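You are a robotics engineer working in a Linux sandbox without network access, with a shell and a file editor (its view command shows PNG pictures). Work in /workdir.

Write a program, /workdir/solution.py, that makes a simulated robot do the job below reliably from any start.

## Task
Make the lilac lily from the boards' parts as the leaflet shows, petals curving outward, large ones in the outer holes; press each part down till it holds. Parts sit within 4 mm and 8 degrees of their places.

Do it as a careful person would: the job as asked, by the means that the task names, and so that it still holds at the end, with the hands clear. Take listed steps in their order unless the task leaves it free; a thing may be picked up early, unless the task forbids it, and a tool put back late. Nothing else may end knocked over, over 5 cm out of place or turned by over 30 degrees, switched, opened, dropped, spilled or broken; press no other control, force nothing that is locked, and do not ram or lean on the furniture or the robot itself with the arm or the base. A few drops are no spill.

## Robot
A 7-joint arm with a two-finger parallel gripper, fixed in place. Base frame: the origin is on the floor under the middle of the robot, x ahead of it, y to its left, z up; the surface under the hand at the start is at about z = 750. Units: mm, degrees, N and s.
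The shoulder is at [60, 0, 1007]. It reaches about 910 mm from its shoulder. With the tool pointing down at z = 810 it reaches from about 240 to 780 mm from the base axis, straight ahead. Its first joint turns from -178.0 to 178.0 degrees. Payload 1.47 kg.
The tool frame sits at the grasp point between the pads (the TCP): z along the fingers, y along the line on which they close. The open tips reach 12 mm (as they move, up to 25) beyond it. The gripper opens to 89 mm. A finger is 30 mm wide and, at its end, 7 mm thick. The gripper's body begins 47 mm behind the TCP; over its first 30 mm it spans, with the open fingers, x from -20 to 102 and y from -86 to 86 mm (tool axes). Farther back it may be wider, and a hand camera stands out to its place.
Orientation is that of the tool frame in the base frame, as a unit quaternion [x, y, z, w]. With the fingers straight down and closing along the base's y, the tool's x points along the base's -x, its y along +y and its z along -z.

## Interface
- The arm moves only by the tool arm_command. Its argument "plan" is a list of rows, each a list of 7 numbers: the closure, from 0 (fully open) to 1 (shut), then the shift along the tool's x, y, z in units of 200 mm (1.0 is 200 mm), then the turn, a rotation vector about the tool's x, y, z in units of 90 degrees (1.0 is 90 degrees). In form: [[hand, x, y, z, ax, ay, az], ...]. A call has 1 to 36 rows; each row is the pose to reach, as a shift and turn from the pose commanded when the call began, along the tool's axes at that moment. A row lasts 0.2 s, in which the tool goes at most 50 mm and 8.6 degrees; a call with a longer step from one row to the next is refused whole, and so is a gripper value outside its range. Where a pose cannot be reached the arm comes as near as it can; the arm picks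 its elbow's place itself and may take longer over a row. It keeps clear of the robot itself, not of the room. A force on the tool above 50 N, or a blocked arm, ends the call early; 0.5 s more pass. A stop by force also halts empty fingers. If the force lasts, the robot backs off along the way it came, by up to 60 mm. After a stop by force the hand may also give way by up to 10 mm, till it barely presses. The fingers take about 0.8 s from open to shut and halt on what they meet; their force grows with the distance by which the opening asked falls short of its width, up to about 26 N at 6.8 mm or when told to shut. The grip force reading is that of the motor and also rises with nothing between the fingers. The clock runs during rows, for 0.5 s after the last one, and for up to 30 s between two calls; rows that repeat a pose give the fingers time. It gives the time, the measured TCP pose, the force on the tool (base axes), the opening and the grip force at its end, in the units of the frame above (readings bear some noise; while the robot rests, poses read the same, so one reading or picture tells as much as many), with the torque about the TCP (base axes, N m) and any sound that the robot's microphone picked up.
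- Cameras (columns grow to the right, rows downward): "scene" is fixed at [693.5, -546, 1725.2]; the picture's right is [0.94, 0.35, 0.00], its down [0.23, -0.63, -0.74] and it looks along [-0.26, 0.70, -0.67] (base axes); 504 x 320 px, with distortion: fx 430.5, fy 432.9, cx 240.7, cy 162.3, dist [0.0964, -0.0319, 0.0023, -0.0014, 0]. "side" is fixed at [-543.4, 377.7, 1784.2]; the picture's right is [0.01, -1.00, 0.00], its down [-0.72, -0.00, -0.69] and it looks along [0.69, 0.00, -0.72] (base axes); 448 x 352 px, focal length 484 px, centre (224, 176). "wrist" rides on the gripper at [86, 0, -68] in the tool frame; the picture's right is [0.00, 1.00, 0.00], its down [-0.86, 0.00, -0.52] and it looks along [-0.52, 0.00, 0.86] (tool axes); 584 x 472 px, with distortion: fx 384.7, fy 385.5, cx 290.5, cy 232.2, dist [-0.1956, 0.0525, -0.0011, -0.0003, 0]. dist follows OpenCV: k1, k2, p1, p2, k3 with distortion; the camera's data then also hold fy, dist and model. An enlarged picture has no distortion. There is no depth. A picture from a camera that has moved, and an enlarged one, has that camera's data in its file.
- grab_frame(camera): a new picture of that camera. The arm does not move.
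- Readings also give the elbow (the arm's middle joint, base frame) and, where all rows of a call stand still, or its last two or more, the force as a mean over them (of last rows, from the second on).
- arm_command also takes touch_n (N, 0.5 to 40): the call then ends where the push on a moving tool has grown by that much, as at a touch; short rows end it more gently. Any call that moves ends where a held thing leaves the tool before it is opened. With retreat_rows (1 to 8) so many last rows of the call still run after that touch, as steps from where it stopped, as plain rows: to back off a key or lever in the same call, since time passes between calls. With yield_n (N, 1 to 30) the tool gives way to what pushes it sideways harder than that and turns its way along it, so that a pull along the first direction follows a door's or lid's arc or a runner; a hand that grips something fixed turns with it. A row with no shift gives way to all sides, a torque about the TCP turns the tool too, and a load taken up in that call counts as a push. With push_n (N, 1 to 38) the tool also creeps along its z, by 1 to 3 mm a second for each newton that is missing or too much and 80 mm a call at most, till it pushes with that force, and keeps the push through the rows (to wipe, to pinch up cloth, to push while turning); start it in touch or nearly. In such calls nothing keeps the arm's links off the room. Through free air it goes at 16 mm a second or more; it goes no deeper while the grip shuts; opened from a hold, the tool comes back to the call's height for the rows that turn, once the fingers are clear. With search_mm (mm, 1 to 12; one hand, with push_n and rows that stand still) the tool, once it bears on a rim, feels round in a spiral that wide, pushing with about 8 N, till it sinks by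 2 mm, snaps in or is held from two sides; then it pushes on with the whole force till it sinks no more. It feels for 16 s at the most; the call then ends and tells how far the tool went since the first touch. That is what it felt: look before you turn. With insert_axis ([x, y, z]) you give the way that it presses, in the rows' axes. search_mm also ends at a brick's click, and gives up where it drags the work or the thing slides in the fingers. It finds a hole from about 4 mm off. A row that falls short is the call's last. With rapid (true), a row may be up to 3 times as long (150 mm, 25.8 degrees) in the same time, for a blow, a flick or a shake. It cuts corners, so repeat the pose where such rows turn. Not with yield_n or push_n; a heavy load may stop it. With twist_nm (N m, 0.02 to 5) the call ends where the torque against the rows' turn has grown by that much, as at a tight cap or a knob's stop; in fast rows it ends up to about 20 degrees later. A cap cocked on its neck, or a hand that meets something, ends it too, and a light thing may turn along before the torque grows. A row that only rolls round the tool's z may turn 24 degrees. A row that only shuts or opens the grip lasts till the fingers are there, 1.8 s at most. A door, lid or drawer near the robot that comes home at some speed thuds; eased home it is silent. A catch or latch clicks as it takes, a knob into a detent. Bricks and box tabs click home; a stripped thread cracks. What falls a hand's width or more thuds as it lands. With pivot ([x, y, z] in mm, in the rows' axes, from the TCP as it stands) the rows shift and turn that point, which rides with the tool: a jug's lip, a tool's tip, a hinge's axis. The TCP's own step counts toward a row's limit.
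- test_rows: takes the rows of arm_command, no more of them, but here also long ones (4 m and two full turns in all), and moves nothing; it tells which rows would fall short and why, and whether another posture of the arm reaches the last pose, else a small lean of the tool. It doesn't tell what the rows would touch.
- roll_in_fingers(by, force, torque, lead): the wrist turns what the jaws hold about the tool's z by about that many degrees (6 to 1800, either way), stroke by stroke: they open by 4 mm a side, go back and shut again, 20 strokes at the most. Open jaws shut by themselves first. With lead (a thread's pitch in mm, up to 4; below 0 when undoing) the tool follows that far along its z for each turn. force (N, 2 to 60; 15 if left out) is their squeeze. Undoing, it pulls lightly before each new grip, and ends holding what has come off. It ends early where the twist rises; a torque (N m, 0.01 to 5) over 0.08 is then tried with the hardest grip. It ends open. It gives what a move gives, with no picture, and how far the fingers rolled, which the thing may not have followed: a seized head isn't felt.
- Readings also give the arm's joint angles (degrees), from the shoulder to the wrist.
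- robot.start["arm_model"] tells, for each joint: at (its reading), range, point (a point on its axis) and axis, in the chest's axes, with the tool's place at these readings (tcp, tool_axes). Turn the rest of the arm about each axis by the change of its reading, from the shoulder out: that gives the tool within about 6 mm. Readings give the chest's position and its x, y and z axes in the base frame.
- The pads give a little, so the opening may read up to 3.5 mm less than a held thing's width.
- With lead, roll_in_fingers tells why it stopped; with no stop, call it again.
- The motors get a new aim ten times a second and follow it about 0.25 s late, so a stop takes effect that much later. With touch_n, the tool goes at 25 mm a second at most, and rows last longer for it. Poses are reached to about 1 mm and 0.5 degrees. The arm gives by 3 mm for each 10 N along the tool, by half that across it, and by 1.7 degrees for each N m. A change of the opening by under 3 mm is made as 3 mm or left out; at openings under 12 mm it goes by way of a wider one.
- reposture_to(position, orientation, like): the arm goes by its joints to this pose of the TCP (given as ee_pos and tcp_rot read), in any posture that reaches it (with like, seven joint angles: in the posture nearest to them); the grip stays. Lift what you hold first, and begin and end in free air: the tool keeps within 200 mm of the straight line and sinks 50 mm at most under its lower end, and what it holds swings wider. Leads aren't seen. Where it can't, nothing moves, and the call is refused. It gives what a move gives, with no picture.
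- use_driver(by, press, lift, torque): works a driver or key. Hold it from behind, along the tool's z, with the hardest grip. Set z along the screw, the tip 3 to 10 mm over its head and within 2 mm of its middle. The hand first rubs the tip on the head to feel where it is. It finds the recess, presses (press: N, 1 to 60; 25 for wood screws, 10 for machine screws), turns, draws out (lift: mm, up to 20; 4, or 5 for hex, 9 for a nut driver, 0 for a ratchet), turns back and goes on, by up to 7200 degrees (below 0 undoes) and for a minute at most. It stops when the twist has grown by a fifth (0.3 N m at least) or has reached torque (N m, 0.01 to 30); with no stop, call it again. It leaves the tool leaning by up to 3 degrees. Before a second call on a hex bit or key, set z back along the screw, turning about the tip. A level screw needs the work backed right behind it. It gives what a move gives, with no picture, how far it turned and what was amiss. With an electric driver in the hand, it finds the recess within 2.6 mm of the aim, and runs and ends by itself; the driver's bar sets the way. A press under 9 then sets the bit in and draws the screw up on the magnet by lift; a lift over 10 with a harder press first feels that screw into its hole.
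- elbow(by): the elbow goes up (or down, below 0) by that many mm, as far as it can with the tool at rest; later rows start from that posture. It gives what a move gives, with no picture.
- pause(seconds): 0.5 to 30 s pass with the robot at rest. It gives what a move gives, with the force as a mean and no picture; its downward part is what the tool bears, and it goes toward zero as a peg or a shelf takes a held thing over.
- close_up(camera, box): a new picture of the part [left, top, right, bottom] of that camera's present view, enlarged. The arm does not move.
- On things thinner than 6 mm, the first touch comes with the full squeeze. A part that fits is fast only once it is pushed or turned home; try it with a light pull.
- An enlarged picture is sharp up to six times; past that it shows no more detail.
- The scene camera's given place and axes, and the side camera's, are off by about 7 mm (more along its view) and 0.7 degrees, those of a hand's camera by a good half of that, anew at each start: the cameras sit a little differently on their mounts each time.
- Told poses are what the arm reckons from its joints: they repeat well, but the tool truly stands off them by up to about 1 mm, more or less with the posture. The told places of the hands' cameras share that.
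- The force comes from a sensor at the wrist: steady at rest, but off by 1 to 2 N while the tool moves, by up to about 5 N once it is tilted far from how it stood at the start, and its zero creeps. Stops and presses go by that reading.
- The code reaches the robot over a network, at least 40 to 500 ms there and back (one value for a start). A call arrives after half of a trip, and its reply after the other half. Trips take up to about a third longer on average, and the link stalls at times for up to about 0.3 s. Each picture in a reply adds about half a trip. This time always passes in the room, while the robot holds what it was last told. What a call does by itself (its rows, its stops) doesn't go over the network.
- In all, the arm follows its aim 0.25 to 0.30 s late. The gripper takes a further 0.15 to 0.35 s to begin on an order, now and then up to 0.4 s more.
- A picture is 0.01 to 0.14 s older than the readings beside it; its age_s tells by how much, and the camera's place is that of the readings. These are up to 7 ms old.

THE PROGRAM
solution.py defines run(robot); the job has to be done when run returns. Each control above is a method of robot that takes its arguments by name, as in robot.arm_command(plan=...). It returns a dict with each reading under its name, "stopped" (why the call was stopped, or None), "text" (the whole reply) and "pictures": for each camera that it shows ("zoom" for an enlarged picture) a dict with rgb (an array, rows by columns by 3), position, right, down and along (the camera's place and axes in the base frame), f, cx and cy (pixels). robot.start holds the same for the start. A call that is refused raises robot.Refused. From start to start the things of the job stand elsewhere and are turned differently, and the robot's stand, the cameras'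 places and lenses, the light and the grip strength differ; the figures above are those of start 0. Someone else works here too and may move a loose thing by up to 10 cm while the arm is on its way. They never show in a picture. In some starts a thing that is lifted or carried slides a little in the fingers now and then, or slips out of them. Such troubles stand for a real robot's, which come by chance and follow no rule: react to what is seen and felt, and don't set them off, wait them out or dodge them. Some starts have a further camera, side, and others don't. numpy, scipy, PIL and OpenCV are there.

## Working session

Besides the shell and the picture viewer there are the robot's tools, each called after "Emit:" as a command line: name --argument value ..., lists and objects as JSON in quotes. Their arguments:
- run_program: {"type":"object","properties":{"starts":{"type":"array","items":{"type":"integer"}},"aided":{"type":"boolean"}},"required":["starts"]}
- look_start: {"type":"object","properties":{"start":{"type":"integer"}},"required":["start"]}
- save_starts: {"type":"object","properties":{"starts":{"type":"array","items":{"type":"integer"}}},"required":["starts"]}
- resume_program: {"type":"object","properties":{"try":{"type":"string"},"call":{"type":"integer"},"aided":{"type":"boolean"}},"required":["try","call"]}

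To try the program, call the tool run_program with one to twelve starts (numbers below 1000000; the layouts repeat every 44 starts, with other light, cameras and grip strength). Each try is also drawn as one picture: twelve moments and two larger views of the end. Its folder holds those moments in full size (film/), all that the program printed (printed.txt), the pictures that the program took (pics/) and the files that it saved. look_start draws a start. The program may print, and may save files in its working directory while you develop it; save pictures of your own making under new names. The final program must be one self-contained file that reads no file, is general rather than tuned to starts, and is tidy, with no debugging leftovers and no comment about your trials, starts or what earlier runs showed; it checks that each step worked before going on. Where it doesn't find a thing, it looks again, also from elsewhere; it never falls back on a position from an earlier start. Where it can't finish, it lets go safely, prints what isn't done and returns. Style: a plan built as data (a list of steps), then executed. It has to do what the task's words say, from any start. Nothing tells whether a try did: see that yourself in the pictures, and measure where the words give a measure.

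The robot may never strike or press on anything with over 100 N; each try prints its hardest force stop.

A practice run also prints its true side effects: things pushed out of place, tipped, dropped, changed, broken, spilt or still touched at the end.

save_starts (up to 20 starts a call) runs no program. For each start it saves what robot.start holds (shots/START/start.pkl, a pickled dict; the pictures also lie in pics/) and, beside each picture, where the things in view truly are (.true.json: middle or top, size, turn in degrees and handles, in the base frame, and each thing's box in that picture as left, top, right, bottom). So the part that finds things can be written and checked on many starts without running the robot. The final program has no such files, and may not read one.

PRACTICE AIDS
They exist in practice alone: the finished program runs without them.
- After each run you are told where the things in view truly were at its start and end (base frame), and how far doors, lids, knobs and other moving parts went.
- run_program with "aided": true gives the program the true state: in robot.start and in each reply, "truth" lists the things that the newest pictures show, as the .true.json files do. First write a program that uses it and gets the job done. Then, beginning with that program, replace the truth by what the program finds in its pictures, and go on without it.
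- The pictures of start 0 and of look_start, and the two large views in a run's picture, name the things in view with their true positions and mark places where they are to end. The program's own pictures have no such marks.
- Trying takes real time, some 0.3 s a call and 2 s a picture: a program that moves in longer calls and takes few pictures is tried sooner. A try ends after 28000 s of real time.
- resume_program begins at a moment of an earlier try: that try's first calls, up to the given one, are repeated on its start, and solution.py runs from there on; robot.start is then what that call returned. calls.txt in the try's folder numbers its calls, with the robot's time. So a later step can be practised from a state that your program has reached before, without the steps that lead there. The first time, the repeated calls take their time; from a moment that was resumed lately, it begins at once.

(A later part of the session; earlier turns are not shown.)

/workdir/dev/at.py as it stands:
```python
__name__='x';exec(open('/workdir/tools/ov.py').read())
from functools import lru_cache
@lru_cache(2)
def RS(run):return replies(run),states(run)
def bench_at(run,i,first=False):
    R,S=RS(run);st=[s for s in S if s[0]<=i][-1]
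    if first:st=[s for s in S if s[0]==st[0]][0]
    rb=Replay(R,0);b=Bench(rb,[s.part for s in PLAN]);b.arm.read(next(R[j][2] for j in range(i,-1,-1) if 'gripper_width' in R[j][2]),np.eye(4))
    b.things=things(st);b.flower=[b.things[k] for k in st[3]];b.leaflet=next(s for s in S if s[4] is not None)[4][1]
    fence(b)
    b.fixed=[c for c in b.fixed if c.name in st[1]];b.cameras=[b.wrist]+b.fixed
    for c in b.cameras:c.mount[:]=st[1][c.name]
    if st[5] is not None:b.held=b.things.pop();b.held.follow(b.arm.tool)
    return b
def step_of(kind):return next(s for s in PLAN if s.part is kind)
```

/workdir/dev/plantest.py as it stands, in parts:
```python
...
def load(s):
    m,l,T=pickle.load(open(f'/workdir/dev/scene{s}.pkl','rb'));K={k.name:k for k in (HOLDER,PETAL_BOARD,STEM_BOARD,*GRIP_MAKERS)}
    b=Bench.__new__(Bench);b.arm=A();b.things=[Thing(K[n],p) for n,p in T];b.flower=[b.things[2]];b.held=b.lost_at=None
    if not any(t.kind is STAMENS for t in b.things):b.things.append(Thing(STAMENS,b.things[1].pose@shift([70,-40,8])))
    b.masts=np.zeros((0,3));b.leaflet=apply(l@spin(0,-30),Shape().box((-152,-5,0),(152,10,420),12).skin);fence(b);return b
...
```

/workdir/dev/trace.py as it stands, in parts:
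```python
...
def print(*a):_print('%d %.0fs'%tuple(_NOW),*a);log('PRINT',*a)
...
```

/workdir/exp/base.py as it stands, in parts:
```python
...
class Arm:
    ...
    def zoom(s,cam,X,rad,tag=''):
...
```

View /workdir/view/m.png

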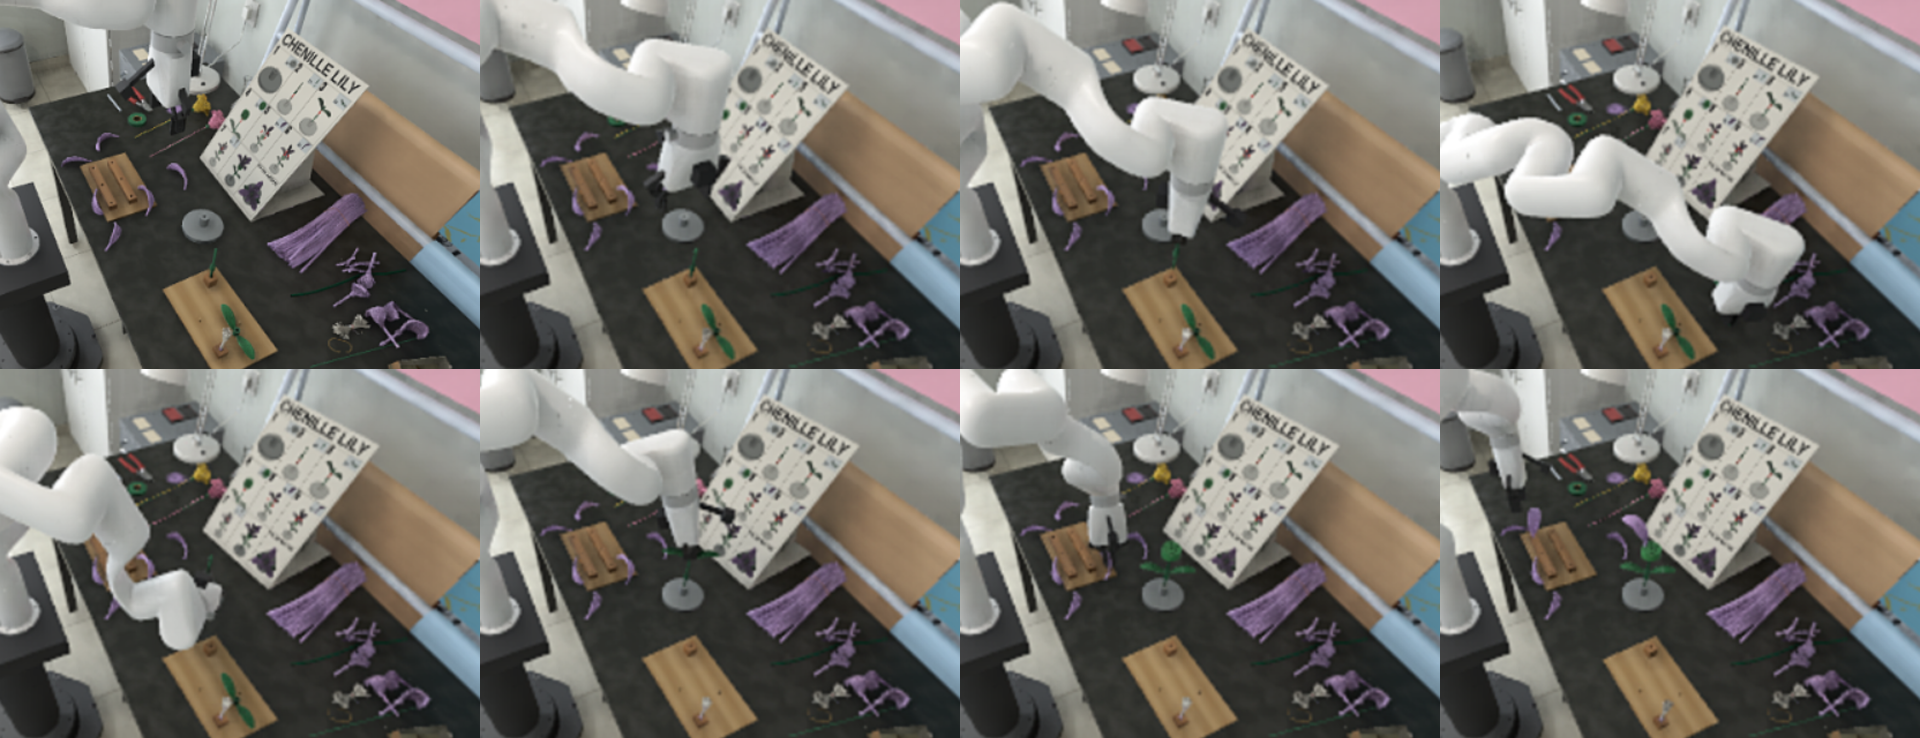

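```bash
cd /workdir && cat src/40_arm.py
```

```text
# ---------------------------------------------------------------- free space

AMPLE = 30      # more room than this is not looked for
STRIDE = 75     # the most that a joint turns in one move


class Setback(Exception):
    """Something did not go as planned, and can be tried again."""


class Stuck(Exception):
    """There is no way to go on."""


def hand_height(tool, opening):
    low, high, margin = hand_boxes(opening)
    up = tool[2, :3] * [1, -np.sign(tool[2, 1]), 1]
    return (tool[2, 3] + np.minimum(low * up, high * up).sum(1) - TABLE - 2 * margin).min()


class Space:
    """Tells how much room the hand, the arm and a carried part have among given points."""

    def __init__(self, points):
        self.points, self.columns = points, points.T.copy()
        self.tree = cKDTree(points)

    def hand_gap(self, tool, opening, sweep=0, closing=False):
        """With sweep, also on the way in along the tool's z; with closing, also between the pads."""
        low, high, margin = hand_boxes(opening)
        low[:, 2] -= sweep
        if closing:
            low[0, 1] = -high[0, 1]
        x, y, z = tool[:3, :3].T @ self.columns - (tool[:3, 3] @ tool[:3, :3])[:, None]
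        y = abs(y)
        near = (z < 25 + AMPLE) & (y < 95 + AMPLE) & (abs(x) < np.where(z < -14, 120, 15) + AMPLE)
        gaps = [np.maximum(low[:, k, None] - v[near], v[near] - high[:, k, None])
                for k, v in enumerate((x, y, z))]
        return (np.maximum(np.maximum(*gaps[:2]), gaps[2]) - margin[:, None]).min(initial=AMPLE)

    def hand_room(self, tool, opening, sweep=0, closing=False):
        height = hand_height(tool, opening)
        return height if height < 0 else min(height, self.hand_gap(tool, opening, sweep, closing))

    def way_out(self, tool, opening):
        """How far the hand has to draw back to be clear."""
        return next((back for back in range(20, 110, 10) if self.hand_gap(
            tool @ shift(-back * Z), opening, closing=True) > 13), 110)

    def arm_room(self, q):
        tool, elbow, wrist = forward(q)
        centres = np.stack([tool[..., :3, 3] - back * tool[..., :3, 2] for back in (180, 245)]
                           + [wrist + t * (elbow - wrist) for t in np.linspace(0, 1, 6)], -2)
        reach = self.tree.query(centres, distance_upper_bound=120)[0]
        radii = np.r_[52, 55, 70, 60, 70, 80, 90, 90]
        return (np.minimum(reach, centres[..., 2] - TABLE - 15) - radii).min(-1)

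    def part_gap(self, points):
        return self.tree.query(points, distance_upper_bound=40)[0].min(initial=40)

    def part_room(self, points):
        return min(self.part_gap(points), points[:, 2].min() - TABLE)

    def posture(self, tool, near, then=()):
        """Good joint angles for a pose, from which straight moves reach the poses that follow."""
        options = postures(tool)
        if len(options):
            options = options[self.arm_room(options) > 12]
        cost = awkwardness(options) + 0.1 * abs(options - near).sum(1)
        for q in options[cost.argsort()[:9:4]]:
            end = q
            for goal in then:
                end = track(end, goal)
                if end is None or self.arm_room(end) < 5 or abs(end - q).max() > 50:
                    break
            else:
                return q
        return None

    def rooms(self, q, opening, load):
        """The room that arm, hand and load have, in one of the postures q after another."""
        for tool, room in zip(forward(q)[0], self.arm_room(q)):
            yield min(room, self.hand_room(tool, opening, closing=True),
                      AMPLE if load is None else self.part_room(apply(tool, load)))

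    def narrowing(self, start, end, opening, load):
        """By how much the way between two postures is tighter than it should be so far from its ends."""
        span = abs(end - start).max()
        gone = np.linspace(0, span, int(span / 2.5) + 2)
        rooms = list(takewhile(lambda room: room > 1,
                               self.rooms(np.linspace(start, end, len(gone)), opening, load)))
        if len(rooms) < len(gone) or min(rooms) < min(rooms[0], rooms[-1], 17) - 2:
            return np.inf
        return (np.minimum(rooms[0] + gone, rooms[-1] + gone[::-1]).clip(0, AMPLE) - rooms).max()

    def route(self, start, end, opening, load=None, hazard=None):
        """Postures to go through, by the shortest way that has room and is safe for a load.
        They are close enough together for the arm not to stray from that way."""
        anchors = np.unique(np.round([start, end, tucked(start), tucked(end)], 1), axis=0)
        stops = np.vstack([*map(detours, anchors)])
        stops = stops[clears_post(stops)]
        stops = np.vstack([start, end, stops[[room > 12 for room in self.rooms(stops, opening, load)]]])
        legs = abs(stops[:, None] - stops).max(-1)
        if load is not None:
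            legs *= 1 + hazard(stops[:, None], stops, load.mean(0)) / 30
        queue, reached = [(0, 0, [0], True)], set()
        while queue:
            outlook, cost, way, checked = heappop(queue)
            if way[-1] in reached:
                continue
            if not checked:
                narrowing = self.narrowing(*stops[way[-2:]], opening, load)
                if narrowing < 16:
                    heappush(queue, (outlook + 8 * narrowing, cost + 8 * narrowing, way, True))
            elif way[-1] == 1:
                return [q for a, b in zip(stops[way], stops[way[1:]])
                        for q in np.linspace(a, b, int(abs(b - a).max() / STRIDE) + 2)[1:]]
            else:
                reached.add(way[-1])
                for stop, leg in enumerate(legs[way[-1]] + 25):
                    rest = abs(stops[stop] - end).max() + 25 * (stop != 1)
                    heappush(queue, (cost + leg + rest, cost + leg, way + [stop], False))
        return None


def detours(q):
    """Postures with the tool drawn back, aside, up or in from where it is, or the whole arm raised."""
    tool = forward(q)[0]
    inward = -unit(tool[:3, 3] * [1, 1, 0])
    offsets = [-80 * tool[:3, 2], *(spin(2, range(60, 360, 60))[:, :3, :3] @ inward * 80)]
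    offsets += [max(0, TABLE + height - tool[2, 3]) * Z + way * inward
                for height, way in product((0, 170, 260, 370), (0, 70, 160, -70))]
    found = [track(q, shift(offset) @ tool) for offset in np.unique(np.round(offsets), axis=0)]
    raised = (q - np.outer((7, 18), np.eye(7)[1])).clip(JOINT_LOW)
    return [tucked(q), *raised] + [other for other in found if other is not None and other is not q]


def tucked(q):
    return np.array([heading(forward(q)[0][:3, 3] - SHOULDER), 0, 0, 90, 0, 90, q[6]])


# ---------------------------------------------------------------- the arm

class Arm:
    """The robot's controls, in poses of the base frame."""

    def __init__(self, robot):
        self.robot = robot
        self.snaps, self.snapped = 0, False
        self.read(robot.start, np.eye(4))
        self.asked = self.opening

    def read(self, reply, aim):
        self.reply = reply
        self.tool = frame(Rotation.from_quat(reply["tcp_rot"]).as_matrix(), reply["ee_pos"])
        arrived = length((aim - self.tool)[:3, 3]) < 2.5 and turn_between(aim, self.tool) < 1.5
        self.aim = aim if arrived and not reply.get("stopped") else self.tool
        self.joints = np.array(reply["joint angles"], float)
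        self.force = np.array(reply["ft_force"], float)
        self.opening, self.squeeze = reply["gripper_width"], reply["gripper_force"]
        for sound in re.findall("snap|pop", str(reply.get("heard"))):
            self.snapped = sound == "snap"
            self.snaps += 1 if self.snapped else -1

    def rows(self, motions, **options):
        closure = float(np.clip(1 - self.asked / OPEN, 0, 1))
        plan = [[closure, *(motion / [200, 200, 200, 90, 90, 90]).tolist()] for motion in motions]
        self.read(self.robot.arm_command(plan=plan, **options), self.aim @ twist(motions[-1]))
        return not self.reply["stopped"]

    def fingers(self, opening):
        if opening != self.asked:
            self.asked = opening
            self.rows(np.zeros((1, 6)))

    def move(self, goal, step=30, **options):
        """Goes straight to a pose, by so many mm a row; tells whether nothing stopped it."""
        motion = untwist(inverse(self.aim) @ goal)
        count = int(min(36, max(length(motion[:3]) / step, length(motion[3:]) / 7.5) + 1))
        return self.rows(np.outer(np.arange(1, count + 1) / count, motion), **options)

    def move_by(self, offset, step=30, **options):
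        return self.move(shift(offset) @ self.aim, step, **options)

    def press(self, force, unloaded, **options):
        """Presses down, then eases off; `unloaded` is the upward force that is read in free air."""
        self.rows(np.zeros((6, 6)), push_n=float(np.clip(force + unloaded, 1, 38)),
                  insert_axis=(-self.tool[2, :3]).tolist(), **options)
        for _ in range(4):
            if self.force[2] - unloaded > 4:
                self.move_by((self.force[2] - unloaded) / 3.2 * Z)
        self.aim = self.tool

    def swing(self, q, splits=2):
        """Goes by the joints, in halves where the whole way is too curved or is refused."""
        if abs(q - self.joints).max() < 0.5:
            return True
        tools = forward(np.linspace(self.joints, q, 15))[0]
        path, goal = tools[:, :3, 3], tools[-1]
        sag = min(path[0, 2], path[-1, 2]) - path[:, 2].min()
        bow = length(path - np.linspace(path[0], path[-1], 15)).max()
        if sag < 35 and bow < 150:
            try:
                self.read(self.robot.reposture_to(
                    position=goal[:3, 3].tolist(), like=q.tolist(),
                    orientation=Rotation.from_matrix(goal[:3, :3]).as_quat().tolist()), goal)
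                return not self.reply["stopped"]
            except self.robot.Refused:
                pass
        if not splits:
            end = track(self.joints, goal)
            return end is not None and abs(end - q).max() < 20 and self.move(goal, 45)
        return self.swing((self.joints + q) / 2, splits - 1) and self.swing(q, splits - 1)


class Camera:
    """Takes views with one of the robot's cameras."""

    def __init__(self, arm, name):
        self.arm, self.name, self.lens = arm, name, arm.robot.start["pictures"][name]
        self.fixed = name != "wrist"
        self.gains, self.mount = colour_gains(self.lens["rgb"]), np.eye(4)
        self.doubt = np.array((8, 8, 15, 1, 1, 1) if self.fixed else (4, 4, 6, 0.5, 0.5, 0.5))

    @property
    def told(self):
        return camera_pose(self.lens) if self.fixed else self.arm.tool @ CAMERA

    def box_around(self, points):
        lens, size = self.lens, np.array(self.lens["rgb"].shape[1::-1])
        seen = apply(inverse(self.told @ self.mount), points)
        rays = (seen[:, :2] / np.maximum(seen[:, 2:], 1)).clip(-1, 1)
        bulge = np.polyval([*lens.get("dist", [0, 0])[1::-1], 1], length(rays) ** 2)
        pixels = (rays * bulge[:, None] * lens["f"] + [lens["cx"], lens["cy"]]).clip(0, size)
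        half = (np.ptp(pixels, axis=0) / 2 + (8 if self.fixed else 45)).clip(size / 12, size / 2)
        middle = ((pixels.min(0) + pixels.max(0)) / 2).clip(half, size - half)
        return np.r_[middle - half, middle + half].astype(int).tolist()

    def view(self, points, screens=np.zeros((0, 4))):
        """A view enlarged to the points; `screens` are balls that may stand in the way."""
        arm = self.arm
        reply = arm.robot.close_up(camera=self.name, box=self.box_around(points))
        view = View(reply["pictures"]["zoom"], self, points.mean(0))
        view.mark_hand(arm.tool, hand_corners(arm.opening)[:, :None if self.fixed else 4])
        if self.fixed:
            view.mark_balls(np.vstack([arm_balls(arm.joints), screens]))
        return view
```

```bash
cd /workdir && ls runs/054_start311204/pics | grep -E '^(0[7-9][0-9]|1[0-3][0-9])' | grep png | tr '\n' ' '; echo; python - <<'E'
import json,glob,numpy as np
np.set_printoptions(precision=2,suppress=True)
for f in sorted(glob.glob('runs/054_start311204/pics/*zoom.json')):
    n=int(f.split('/')[-1].split('_')[0])
    if 25<=n<=75:
        d=json.load(open(f)); print(n,np.round(d['position']),np.array(d['along']))
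E
cat tools/zp.py; ls dev; cat dev/brush.py | head -40
```

```text
072_zoom.png 076_zoom.png 080_zoom.png 081_zoom.png 082_zoom.png 086_zoom.png 087_zoom.png 088_zoom.png 098_zoom.png 099_zoom.png 108_zoom.png 110_zoom.png 111_zoom.png 117_zoom.png 118_zoom.png 119_zoom.png 128_zoom.png 129_zoom.png 130_zoom.png 131_zoom.png 133_zoom.png 137_zoom.png 138_zoom.png 139_zoom.png 
25 [  97. -719. 1627.] [ 0.24  0.57 -0.79]
26 [ 129.  455. 1626.] [ 0.3  -0.49 -0.82]
29 [ 437. -181. 1099.] [ 0.   -0.53 -0.85]
32 [ 649. -392. 1100.] [-0.53  0.   -0.85]
36 [ 331. -575. 1100.] [ 0.27  0.46 -0.85]
38 [  97. -719. 1627.] [ 0.24  0.57 -0.79]
39 [ 129.  455. 1626.] [ 0.3  -0.49 -0.82]
40 [  97. -719. 1627.] [ 0.24  0.57 -0.79]
41 [ 129.  455. 1626.] [ 0.3  -0.49 -0.82]
44 [ 527. -365. 1032.] [-0.36  0.34 -0.87]
45 [  97. -719. 1627.] [ 0.24  0.57 -0.79]
46 [ 129.  455. 1626.] [ 0.3  -0.49 -0.82]
56 [ 528. -366. 1022.] [-0.36  0.34 -0.87]
57 [  97. -719. 1627.] [ 0.24  0.57 -0.79]
58 [ 129.  455. 1626.] [ 0.3  -0.49 -0.82]
60 [  97. -719. 1627.] [ 0.24  0.57 -0.79]
61 [ 129.  455. 1626.] [ 0.3  -0.49 -0.82]
63 [ 597. -221. 1032.] [-0.35  0.38 -0.86]
64 [  97. -719. 1627.] [ 0.24  0.57 -0.79]
65 [ 129.  455. 1626.] [ 0.3  -0.49 -0.82]
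72 [ 617. -293. 1024.] [-0.27  0.46 -0.85]
import cv2,glob,numpy as np,sys,json
run=sys.argv[1]; a,b=int(sys.argv[2]),int(sys.argv[3]); cols=int(sys.argv[4]); W=int(sys.argv[5])
calls=[l.split() for l in open(f'runs/{run}/calls.txt')]
cu=[(int(c[0]),c[1]) for c in calls if c[3]=='close_up']
fs=sorted(glob.glob(f'runs/{run}/pics/*_zoom.png'))
assert len(cu)==len(fs),(len(cu),len(fs))
t=[]
H=int(W*0.8)
for (n,tm),f in zip(cu,fs):
    if a<=n<=b:
        im=cv2.imread(f); s=min(W/im.shape[1],H/im.shape[0])
        im=cv2.resize(im,None,fx=s,fy=s,interpolation=cv2.INTER_AREA)
        c=np.zeros((H,W,3),np.uint8); c[:im.shape[0],:im.shape[1]]=im[:H,:W]
        cv2.putText(c,f'{n} {tm}',(3,14),0,0.5,(0,255,255),1); t.append(c)
while len(t)%cols: t.append(np.zeros((H,W,3),np.uint8))
cv2.imwrite('view/m.png',np.vstack([np.hstack(t[i:i+cols]) for i in range(0,len(t),cols)]))
again.py
at.py
basin.py
blown.py
boardfit.py
brush.py
cal14.py
camchk.py
cast.py
clutter.py
collect.py
drift.py
drift2.py
dropper.py
dry.py
drydrop.py
durs.py
durs2.py
glare.py
green.py
holds.py
jumps.py
knock.py
legs.pkl
misfit.py
misfit2.py
noside.py
off.py
passes.py
percept.py
plantest.py
pole.py
probe049.py
probe050.py
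recal.py
recalyx.py
rel.py
replay.py
rolls.py
routes.py
scene0.pkl
scene10.pkl
scene13.pkl
scene17.pkl
scene19.pkl
scene23.pkl
scene24.pkl
scene28.pkl
scene4.pkl
scene6.pkl
scene7.pkl
smoke.py
spy.py
swings.pkl
trace.py
vis.py
why.py
exec(open('/workdir/dev/at.py').read())
import os
for run in [os.path.basename(os.path.dirname(f)) for f in sorted(glob.glob('/workdir/runs/%s/states.pkl'%sys.argv[1]))]:
    R=replies(run);last={}
    for i,(n,k,r) in enumerate(R):
        if isinstance(r,str):continue
        for t in r.get('truth') or []:
            if 'centre' not in t or any(w in t['name'] for w in ('lily petal','leaf pair','lily stem','calyx','stamen bunch','board')):continue
            v=np.r_[t['centre'],t.get('yaw',0)]
            o=last.get(t['name'])
            if o is not None and 1.5<abs(wrap(o[1]-v)).max() and length((o[1]-v)[:3])<25:print(run,t['name'],o[0],'->',i,o[1],v)
            if o is None or length((o[1]-v)[:3])<25: last[t['name']]=(i,v)
```

```bash
cd /workdir && cat src/50_bench.py
```

```text
# ---------------------------------------------------------------- what is on the table

def board_pattern(x, y):
    return 2 * ((abs(x) < 120) & (abs(y) < 75)) - 1 * ((abs(x) < 140) & (abs(y) < 95))


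def holder_pattern(x, y):
    return 2 * (np.hypot(x, y) < 55) - 1 * (np.hypot(x, y) < 75)


def leaflet_pattern(x, y):
    return (y < 90) * (2 * ((abs(x) < 140 + 0.15 * y) & (y > 0)) - 1 * ((abs(x) < 175) & (y > -30)))


def within(centre, radius):
    return lambda points: length((points - centre)[..., :2]) < radius


def surroundings(point, radius):
    """Points that mark out a flat space around a point."""
    return np.vstack([point + spin(2, range(0, 360, 30))[:, :3, :3] @ [radius, 0, z] for z in (-20, 60)])


def viewpoints(point, distance, tool, views):
    """Tool poses that look at a point; those that are handy and unlike earlier views cost least."""
    bearing, elevation, roll = np.array(list(product(
        range(0, 360, 30), (82, 70, 58, 46, 34), range(0, 360, 30)))).T
    cameras = (shift(point) @ spin(2, bearing) @ spin(1, 270 - elevation) @ spin(2, roll)
               @ shift(-distance * Z))
    tools = cameras @ inverse(CAMERA)
    cost = between(tools[:, :3, 2], -Z) + 0.15 * turn_between(tools, tool)
    for view in views:
        cost += 4 * np.maximum(0, 48 - between(cameras[:, :3, 2], point - view.pose[:3, 3]))
    return zip(cost, tools)


def cheapest(options, judge, patience):
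    """Judges (cost, ...) options, cheap ones first, until so many have passed; returns the best."""
    passed = []
    for option in sorted(options, key=lambda option: option[0]):
        if len(passed) == patience or any(best.cost < option[0] + 3 for best in passed):
            break
        passed += filter(None, [judge(*option)])
    return min(passed, key=lambda best: best.cost, default=None)


Stance = namedtuple("Stance", "cost posture")

# In the frame of the row of boards (x to the right, y to the back): the room that is left to the craft
# supplies and the desk lamp around the work place, and the spots inside it where a part may be laid.
KEEP_OUT = np.vstack([Shape().box((-700, 215, 0), (800, 500, 45), 20).skin,
                      Shape().box((520, -130, 0), (800, 215, 45), 20).skin,
                      Shape().turned([(160, 290), (160, 480)], 48).skin[::7] + [-550, 270, 0]])
RESTING_SPOTS = np.array([(x, y, 0) for x, y in product(range(-480, 331, 30), range(-30, 141, 17))
                          if x > -290 or y < 60])
BLOOM = Shape().turned([(70, 90), (85, 270)], 32).skin[::3]     # the finished flower over its holder
NARROW = 25     # the opening of empty fingers where there is little room


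class Bench:
    """Keeps track of the things on the table, and takes the hand safely among them."""

    def __init__(self, robot, kinds):
        self.arm = Arm(robot)
        self.kinds = kinds
        self.wrist = Camera(self.arm, "wrist")
        self.fixed = [Camera(self.arm, name) for name in robot.start["pictures"] if name != "wrist"]
        self.cameras = [self.wrist, *self.fixed]
        self.things, self.flower, self.redone, self.scenes = [], [], [], []
        self.held = self.lost_at = self.row = None
        self.leaflet = self.keep_out = np.zeros((0, 3))
        tops = [camera.lens["position"] for camera in self.fixed]
        self.masts = np.vstack([np.linspace([*top[:2], TABLE], top, 60) for top in tops])

    def the(self, kind):
        return next(thing for thing in self.flower + self.things if thing.kind is kind)

    def loose_parts(self):
        return [thing for thing in self.things
                if thing.kind.freedom is LOOSE and thing not in self.flower]

    def pressed_parts(self):
        return [part for part in self.flower if part.kind not in (HOLDER, LEAVES)]

    def petals(self):
        return [part for part in self.flower if part.kind.colour is lilac]

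    def space(self, without=(), in_bloom=False):
        return Space(np.vstack([self.masts, self.leaflet, self.keep_out]
                               + [apply(thing.pose, BLOOM) for thing in self.flower[:in_bloom]]
                               + [thing.skin for thing in self.things if thing not in without]))

    def brink(self, points):
        """How far into the strip along the table's near edge a part may land that falls from the points."""
        local = apply(inverse(self.row), points)
        return (0.3 * local[..., 2] - local[..., 1] - 40).clip(0)

    def hazard(self, start, end, middle):
        """The same on average for a held part's middle, on the way between two postures."""
        tools = forward(np.linspace(start, end, 9))[0]
        return self.brink(tools[..., :3, :3] @ middle + tools[..., :3, 3]).mean(0)

    def travel(self, q):
        """Goes to a posture; tells whether there was a way."""
        arm = self.arm
        load = apply(inverse(self.held.tool), self.held.skin[::5]) if self.held else None
        space = self.space()
        if not self.held and arm.asked > NARROW + 10 and (
                space.hand_room(forward(q)[0], arm.opening) < 15
                or not space.route(arm.joints, q, arm.opening)):
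            arm.fingers(NARROW)

        def room(tool):
            posture = track(arm.joints, tool)
            return -np.inf if posture is None else next(space.rooms([posture], arm.opening, load))

        for _ in range(3):
            way = space.route(arm.joints, q, arm.opening, load, self.hazard)
            if way or room(arm.tool) > 15:
                break
            arm.move(max((shift(40 * unit(step)) @ arm.aim for step in (
                -arm.aim[:3, 2], Z, Z + X, Z - X, Z + Y, Z - Y)), key=room), 5, touch_n=5)
        if way and not all(arm.swing(posture) for posture in way):
            raise Setback("the arm was stopped on its way")
        return bool(way)

    def reaches(self, q):
        """Tries to go to a posture; tells whether the arm is there."""
        try:
            return q is not None and self.travel(q)
        except Setback:
            return False

    def open_wide(self):
        """Takes empty fingers out of the camera's view as far as there is room."""
        arm, space = self.arm, self.space()
        for opening in (OPEN, 65, 45):
            if not self.held and arm.asked < opening - 5 and space.hand_room(arm.tool, opening) > 6:
                arm.fingers(opening)

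    def views(self, points, cameras=None):
        """Views of the points as the arm stands, by all cameras unless some are named."""
        screens = np.c_[self.leaflet, np.full(len(self.leaflet), 12)]
        views = [camera.view(points, screens) for camera in cameras or self.cameras]
        if self.held:
            self.held.follow(self.arm.tool)
            for view in views:
                view.hidden |= cv2.dilate(view.silhouette(self.held), None,
                                          iterations=int(2 * view.scale) + 1)
        return views

    def look_at(self, point, distance, views=()):
        """The given views and, if the arm can take it, one more from another side."""
        arm, space = self.arm, self.space()

        def judge(cost, tool):
            if tool[2, 3] > TABLE + 150 and space.hand_room(tool, OPEN, closing=True) > 15:
                q = space.posture(tool, arm.joints)
                if q is not None and awkwardness(q) < 30:
                    return Stance(cost + 0.2 * abs(q - arm.joints).max(), q)

        stance = cheapest(viewpoints(point, distance, arm.tool, views), judge, 12)
        if stance and self.reaches(stance.posture):
            self.open_wide()
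            return [*views, *self.views(surroundings(point, distance), [self.wrist])]
        return list(views)

    def overview(self, bearings):
        views = []
        for bearing in sorted(bearings, reverse=bool(heading(self.arm.tool[:3, 3]) > 15)):
            camera = spin(2, bearing) @ shift([450, 0, TABLE + 480]) @ spin(1, 170) @ spin(2, -90)
            if self.reaches(self.space().posture(camera @ inverse(CAMERA), self.arm.joints)):
                views += self.views(surroundings(apply(camera, 480 * Z), 600), [self.wrist])
        return views

    def take_stock(self):
        """Finds the boards, the holder and the leaflet, then the parts around the boards."""
        for bearings in ((-22, 12, 46), (-45, -15, 15, 45, 75), (-60, -30, 0, 30, 60, 90)):
            views = self.overview(bearings)
            if self.find_furniture(views):
                break
        else:
            raise Setback("the boards, the holder and the leaflet were not all found")
        boards = sorted(self.things[:2], key=lambda b: length(b.middle - self.arm.tool[:3, 3]))
        surveys = []
        for board, other in (boards, boards[::-1]):
            surveys.append(self.survey(board.middle, 400))
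            views += surveys[-1] + self.views(np.vstack([other.skin, self.the(HOLDER).skin]), self.fixed)
        for board, survey in zip(boards, surveys):
            self.find_again(board, survey[:-len(self.fixed)])
        calibrate([self.wrist], [(self.things, [v for v in views if v.mount is self.wrist.mount])], 10)
        for camera in self.fixed:
            aim_roughly(camera.mount, boards, views)
        calibrate(self.cameras, [(self.things, views)], 10)
        for board, survey in zip(boards, surveys):
            for colour in (lilac,) if board.kind is PETAL_BOARD else (green, white):
                self.find_parts(colour, survey, board.middle, 270)
        self.align_cameras(self.things, views)

    def align_cameras(self, things, views):
        """Corrects the cameras' mounts by these views of the things, and by the earlier scenes."""
        calibrate(self.cameras, [*self.scenes, (things, views)], 3)
        self.scenes.append(([Thing(thing.kind, thing.pose) for thing in things], views))

    def find_furniture(self, views):
        """The petal board is to the left, the stem board to the right, the leaflet behind them."""
        in_reach, yaws = within(0, 850), range(0, 180, 4)
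        score, first = find_patch(views, wood, 8, board_pattern, yaws, in_reach)
        if score < 0.3:
            return False
        score, second = find_patch(views, wood, 8, board_pattern, yaws, lambda points: (
            within(first[:3, 3], 650)(points) & ~within(first[:3, 3], 280)(points)
            & in_reach(points) & ~within(0, 300)(points)))
        if score < 0.3:
            return False
        right, left = sorted([first, second], key=lambda pose: heading(pose[:3, 3]))
        row = shift((left + right)[:3, 3] / 2) @ spin(2, heading((right - left)[:3, 3]))
        score, holder = find_patch(views, pale, 16, holder_pattern, [0], within(row[:3, 3], 230))
        other_score, leaflet = find_patch(
            views, pale, 0, leaflet_pattern, heading(row[:3, 0]) + np.arange(-24, 25, 3),
            within(apply(row, 200 * Y), 220))
        if min(score, other_score) < 0.4:
            return False
        left, right = (pose @ spin(2, 180 * (pose[:3, 0] @ row[:3, 0] < 0)) for pose in (left, right))
        self.flower = [Thing(HOLDER, holder)]
        self.things = [Thing(PETAL_BOARD, left), Thing(STEM_BOARD, right), *self.flower]
        self.leaflet = apply(leaflet @ spin(0, -30), Shape().box((-152, -5, 0), (152, 10, 420), 12).skin)
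        self.row, self.keep_out = row, apply(row, KEEP_OUT)
        return True

    def survey(self, point, distance):
        """Three views from the wrist, then one from each fixed camera."""
        views = []
        for _ in range(3):
            views = self.look_at(point, distance, views)
        return views + self.views(surroundings(point, 0.6 * distance), self.fixed)

    def group(self, thing):
        """A thing and all that is fast to it."""
        fast = self.flower[:1] + self.pressed_parts()
        return fast if thing in fast else [thing]

    def confirm(self, base, views):
        """Refines the place of a board or of the flower; searches for it unless it is clearly there."""
        freedom = UNTURNED if base in self.flower else SETTLED
        if Fit(self.group(base), views, self.things, freedom).solve(4) < 0.55:
            self.glance_at(base)

    def find_again(self, base, views):
        """Searches for a board, or for the flower, around where it was. A flower that is hardly
        off its place keeps its turn, which was measured from close by."""
        moved = self.flower if base in self.flower else [base]
        base, before = moved[0], Fit(moved, views, self.things, SETTLED)
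        before.equations(1)
        if before.match > 0.6:
            return
        height, pattern = (16, holder_pattern) if base.kind is HOLDER else (8, board_pattern)
        yaws = heading(base.pose[:3, 0]) + np.arange(-44, 45, 4)
        score, found = find_patch(views, base.kind.colour, height, pattern, yaws,
                                  within(base.middle, 130))
        turns = range(-60, 61, 20) if len(moved) > 2 else [0]
        changes = [np.eye(4)] + [(shift((found - base.pose)[:3, 3]) @ about(base.middle, spin(2, yaw))
                                  if base.kind is HOLDER else found @ inverse(base.pose))
                                 for yaw in turns if score > 0.3]
        trials = [[Thing(thing.kind, change @ thing.pose) for thing in moved] for change in changes]
        others = [thing for thing in self.things if thing not in moved]
        best = max((Fit(trial, views, others + trial) for trial in trials), key=lambda fit: fit.solve(10))
        if best.match > base.kind.likely and best.matched > 1.2 * before.matched + 20:
            seen = best.things[0]
            offset, turn = seen.middle - base.middle, turn_between(seen.pose, base.pose)
            unturned = base.kind is HOLDER and length(offset) < 3 and turn < 8
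            for thing, copy in zip(moved, best.things):
                thing.pose = shift(offset) @ thing.pose if unturned else copy.pose

    def glance_at(self, base, cameras=None):
        """Looks, as the arm stands, whether a board or the flower has been moved."""
        group = self.group(base)
        points = np.vstack([surroundings(group[0].middle, 160), *(thing.skin for thing in group)])
        self.find_again(base, self.views(points, cameras))

    def forget(self, part):
        self.things.remove(part)
        self.flower = [thing for thing in self.flower if thing is not part]
        self.lost_at = part.middle

    def find_parts(self, colour, views, centre, radius):
        """Checks the known parts of a colour near a spot, and looks there for the missing ones."""
        stand = self.the(STEM_BOARD)
        upright = {kind: stand.pose @ shift([*hole[:2], 8])
                   for kind, hole in zip((STEM, STAMENS), stand.kind.shape.holes)}
        for part in self.loose_parts():
            if part.kind.colour is colour and within(centre, radius)(part.middle):
                shown = coloured_share(views, colour, part.skin)[1] > 1
                poses = [part.pose, upright[part.kind]] if part.kind in upright else [part.pose]
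                if shown.mean() > 0.7:
                    self.check_part(part, poses, views)
        for kind, pose in upright.items():
            part = Thing(kind, pose)
            if kind in self.missing(colour) and Fit([part], views, self.things).solve() > kind.likely:
                self.things.append(part)
        if self.missing(colour):
            self.things += discover(self.missing(colour), views, centre, radius, self.things)

    def check_part(self, part, poses, views):
        """Fits a known part anew. One that matches poorly is gone, or may lie another way round."""
        others = [thing for thing in self.things if thing is not part]
        match = best_fit(part, poses, views, others)
        if match < part.kind.likely:
            self.forget(part)
        elif match < part.kind.likely + 0.2:
            new_match, seen = recognise([part.kind], views, part.middle, others)
            if new_match > match + 0.1:
                part.pose = seen.pose

    def missing(self, colour):
        kinds = [kind for kind in self.kinds if kind.colour is colour]
        for thing in self.things:
            if thing.kind in kinds:
                kinds.remove(thing.kind)
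        return kinds

    def look_again(self, colour, spot, distance=260):
        views = self.survey(spot, distance)
        if len(views) > 1:
            for base in self.things[:3]:
                if within(spot, 130)(base.skin).mean() > 0.3:
                    self.find_again(base, views)
            self.find_parts(colour, views, spot, 0.6 * distance)

    def locate(self, kind):
        """The loose parts of a kind. If none is known, searches ever farther afield."""
        home, other = self.the(PETAL_BOARD), self.the(STEM_BOARD)
        if kind.colour is not lilac:
            home, other = other, home
        spots = [] if self.lost_at is None else [self.lost_at]
        spots += [home.middle, self.the(HOLDER).middle,
                  *apply(home.pose, list(product((-150, 150), (110, -110), [0]))), other.middle]
        for spot in spots:
            if not any(part.kind is kind for part in self.loose_parts()):
                self.look_again(kind.colour, np.r_[spot[:2], TABLE + 20], 330)
        return [part for part in self.loose_parts() if part.kind is kind]

    def add_fast(self, part, pose):
        """Takes a part that has snapped in into the flower, and has a look at it there."""
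        part.pose = pose
        self.flower.append(part)
        if part.kind is CALYX:
            views = self.survey(part.middle, 190)
            best_fit(part, [pose], views, self.things)
            self.align_cameras(self.flower, views)
        elif part in self.petals() and self.misfit(part, self.views(surroundings(part.middle, 75))) > 1:
            self.review()

    def misfit(self, part, views):
        """How far a part is seen to be from its place; over 1 is clearly too far."""
        others = [thing for thing in self.things if thing is not part]
        free, near = (Fit([Thing(part.kind, part.pose)], views, others, way) for way in (LOOSE, NUDGED))
        seen, = (free if free.solve() > near.solve(3) + 0.05 else near).things
        return max(turn_between(seen.pose, part.pose) / 10, length(seen.middle - part.middle) / 7,
                   2.5 - 5 * free.match)

    def needs_review(self):
        """Whether a petal has been heard to pop out."""
        return self.arm.snaps < len(self.pressed_parts()) and bool(self.petals())

    def review(self):
        """Looks at the petals from several sides. Those out of place count as loose again; after a
        pop, so does the one that fits worst, among those that have been done anew least often."""
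        centre = self.the(CALYX).middle + 30 * Z
        views = self.survey(centre, 260)
        self.find_again(self.the(HOLDER), views)
        misfits = {petal: self.misfit(petal, views) - self.redone.count(petal) for petal in self.petals()}
        for petal in sorted(misfits, key=misfits.get, reverse=True):
            if misfits[petal] > 1 or self.needs_review():
                self.flower.remove(petal)
                self.redone.append(petal)
        self.find_parts(lilac, views, centre, 120)
```

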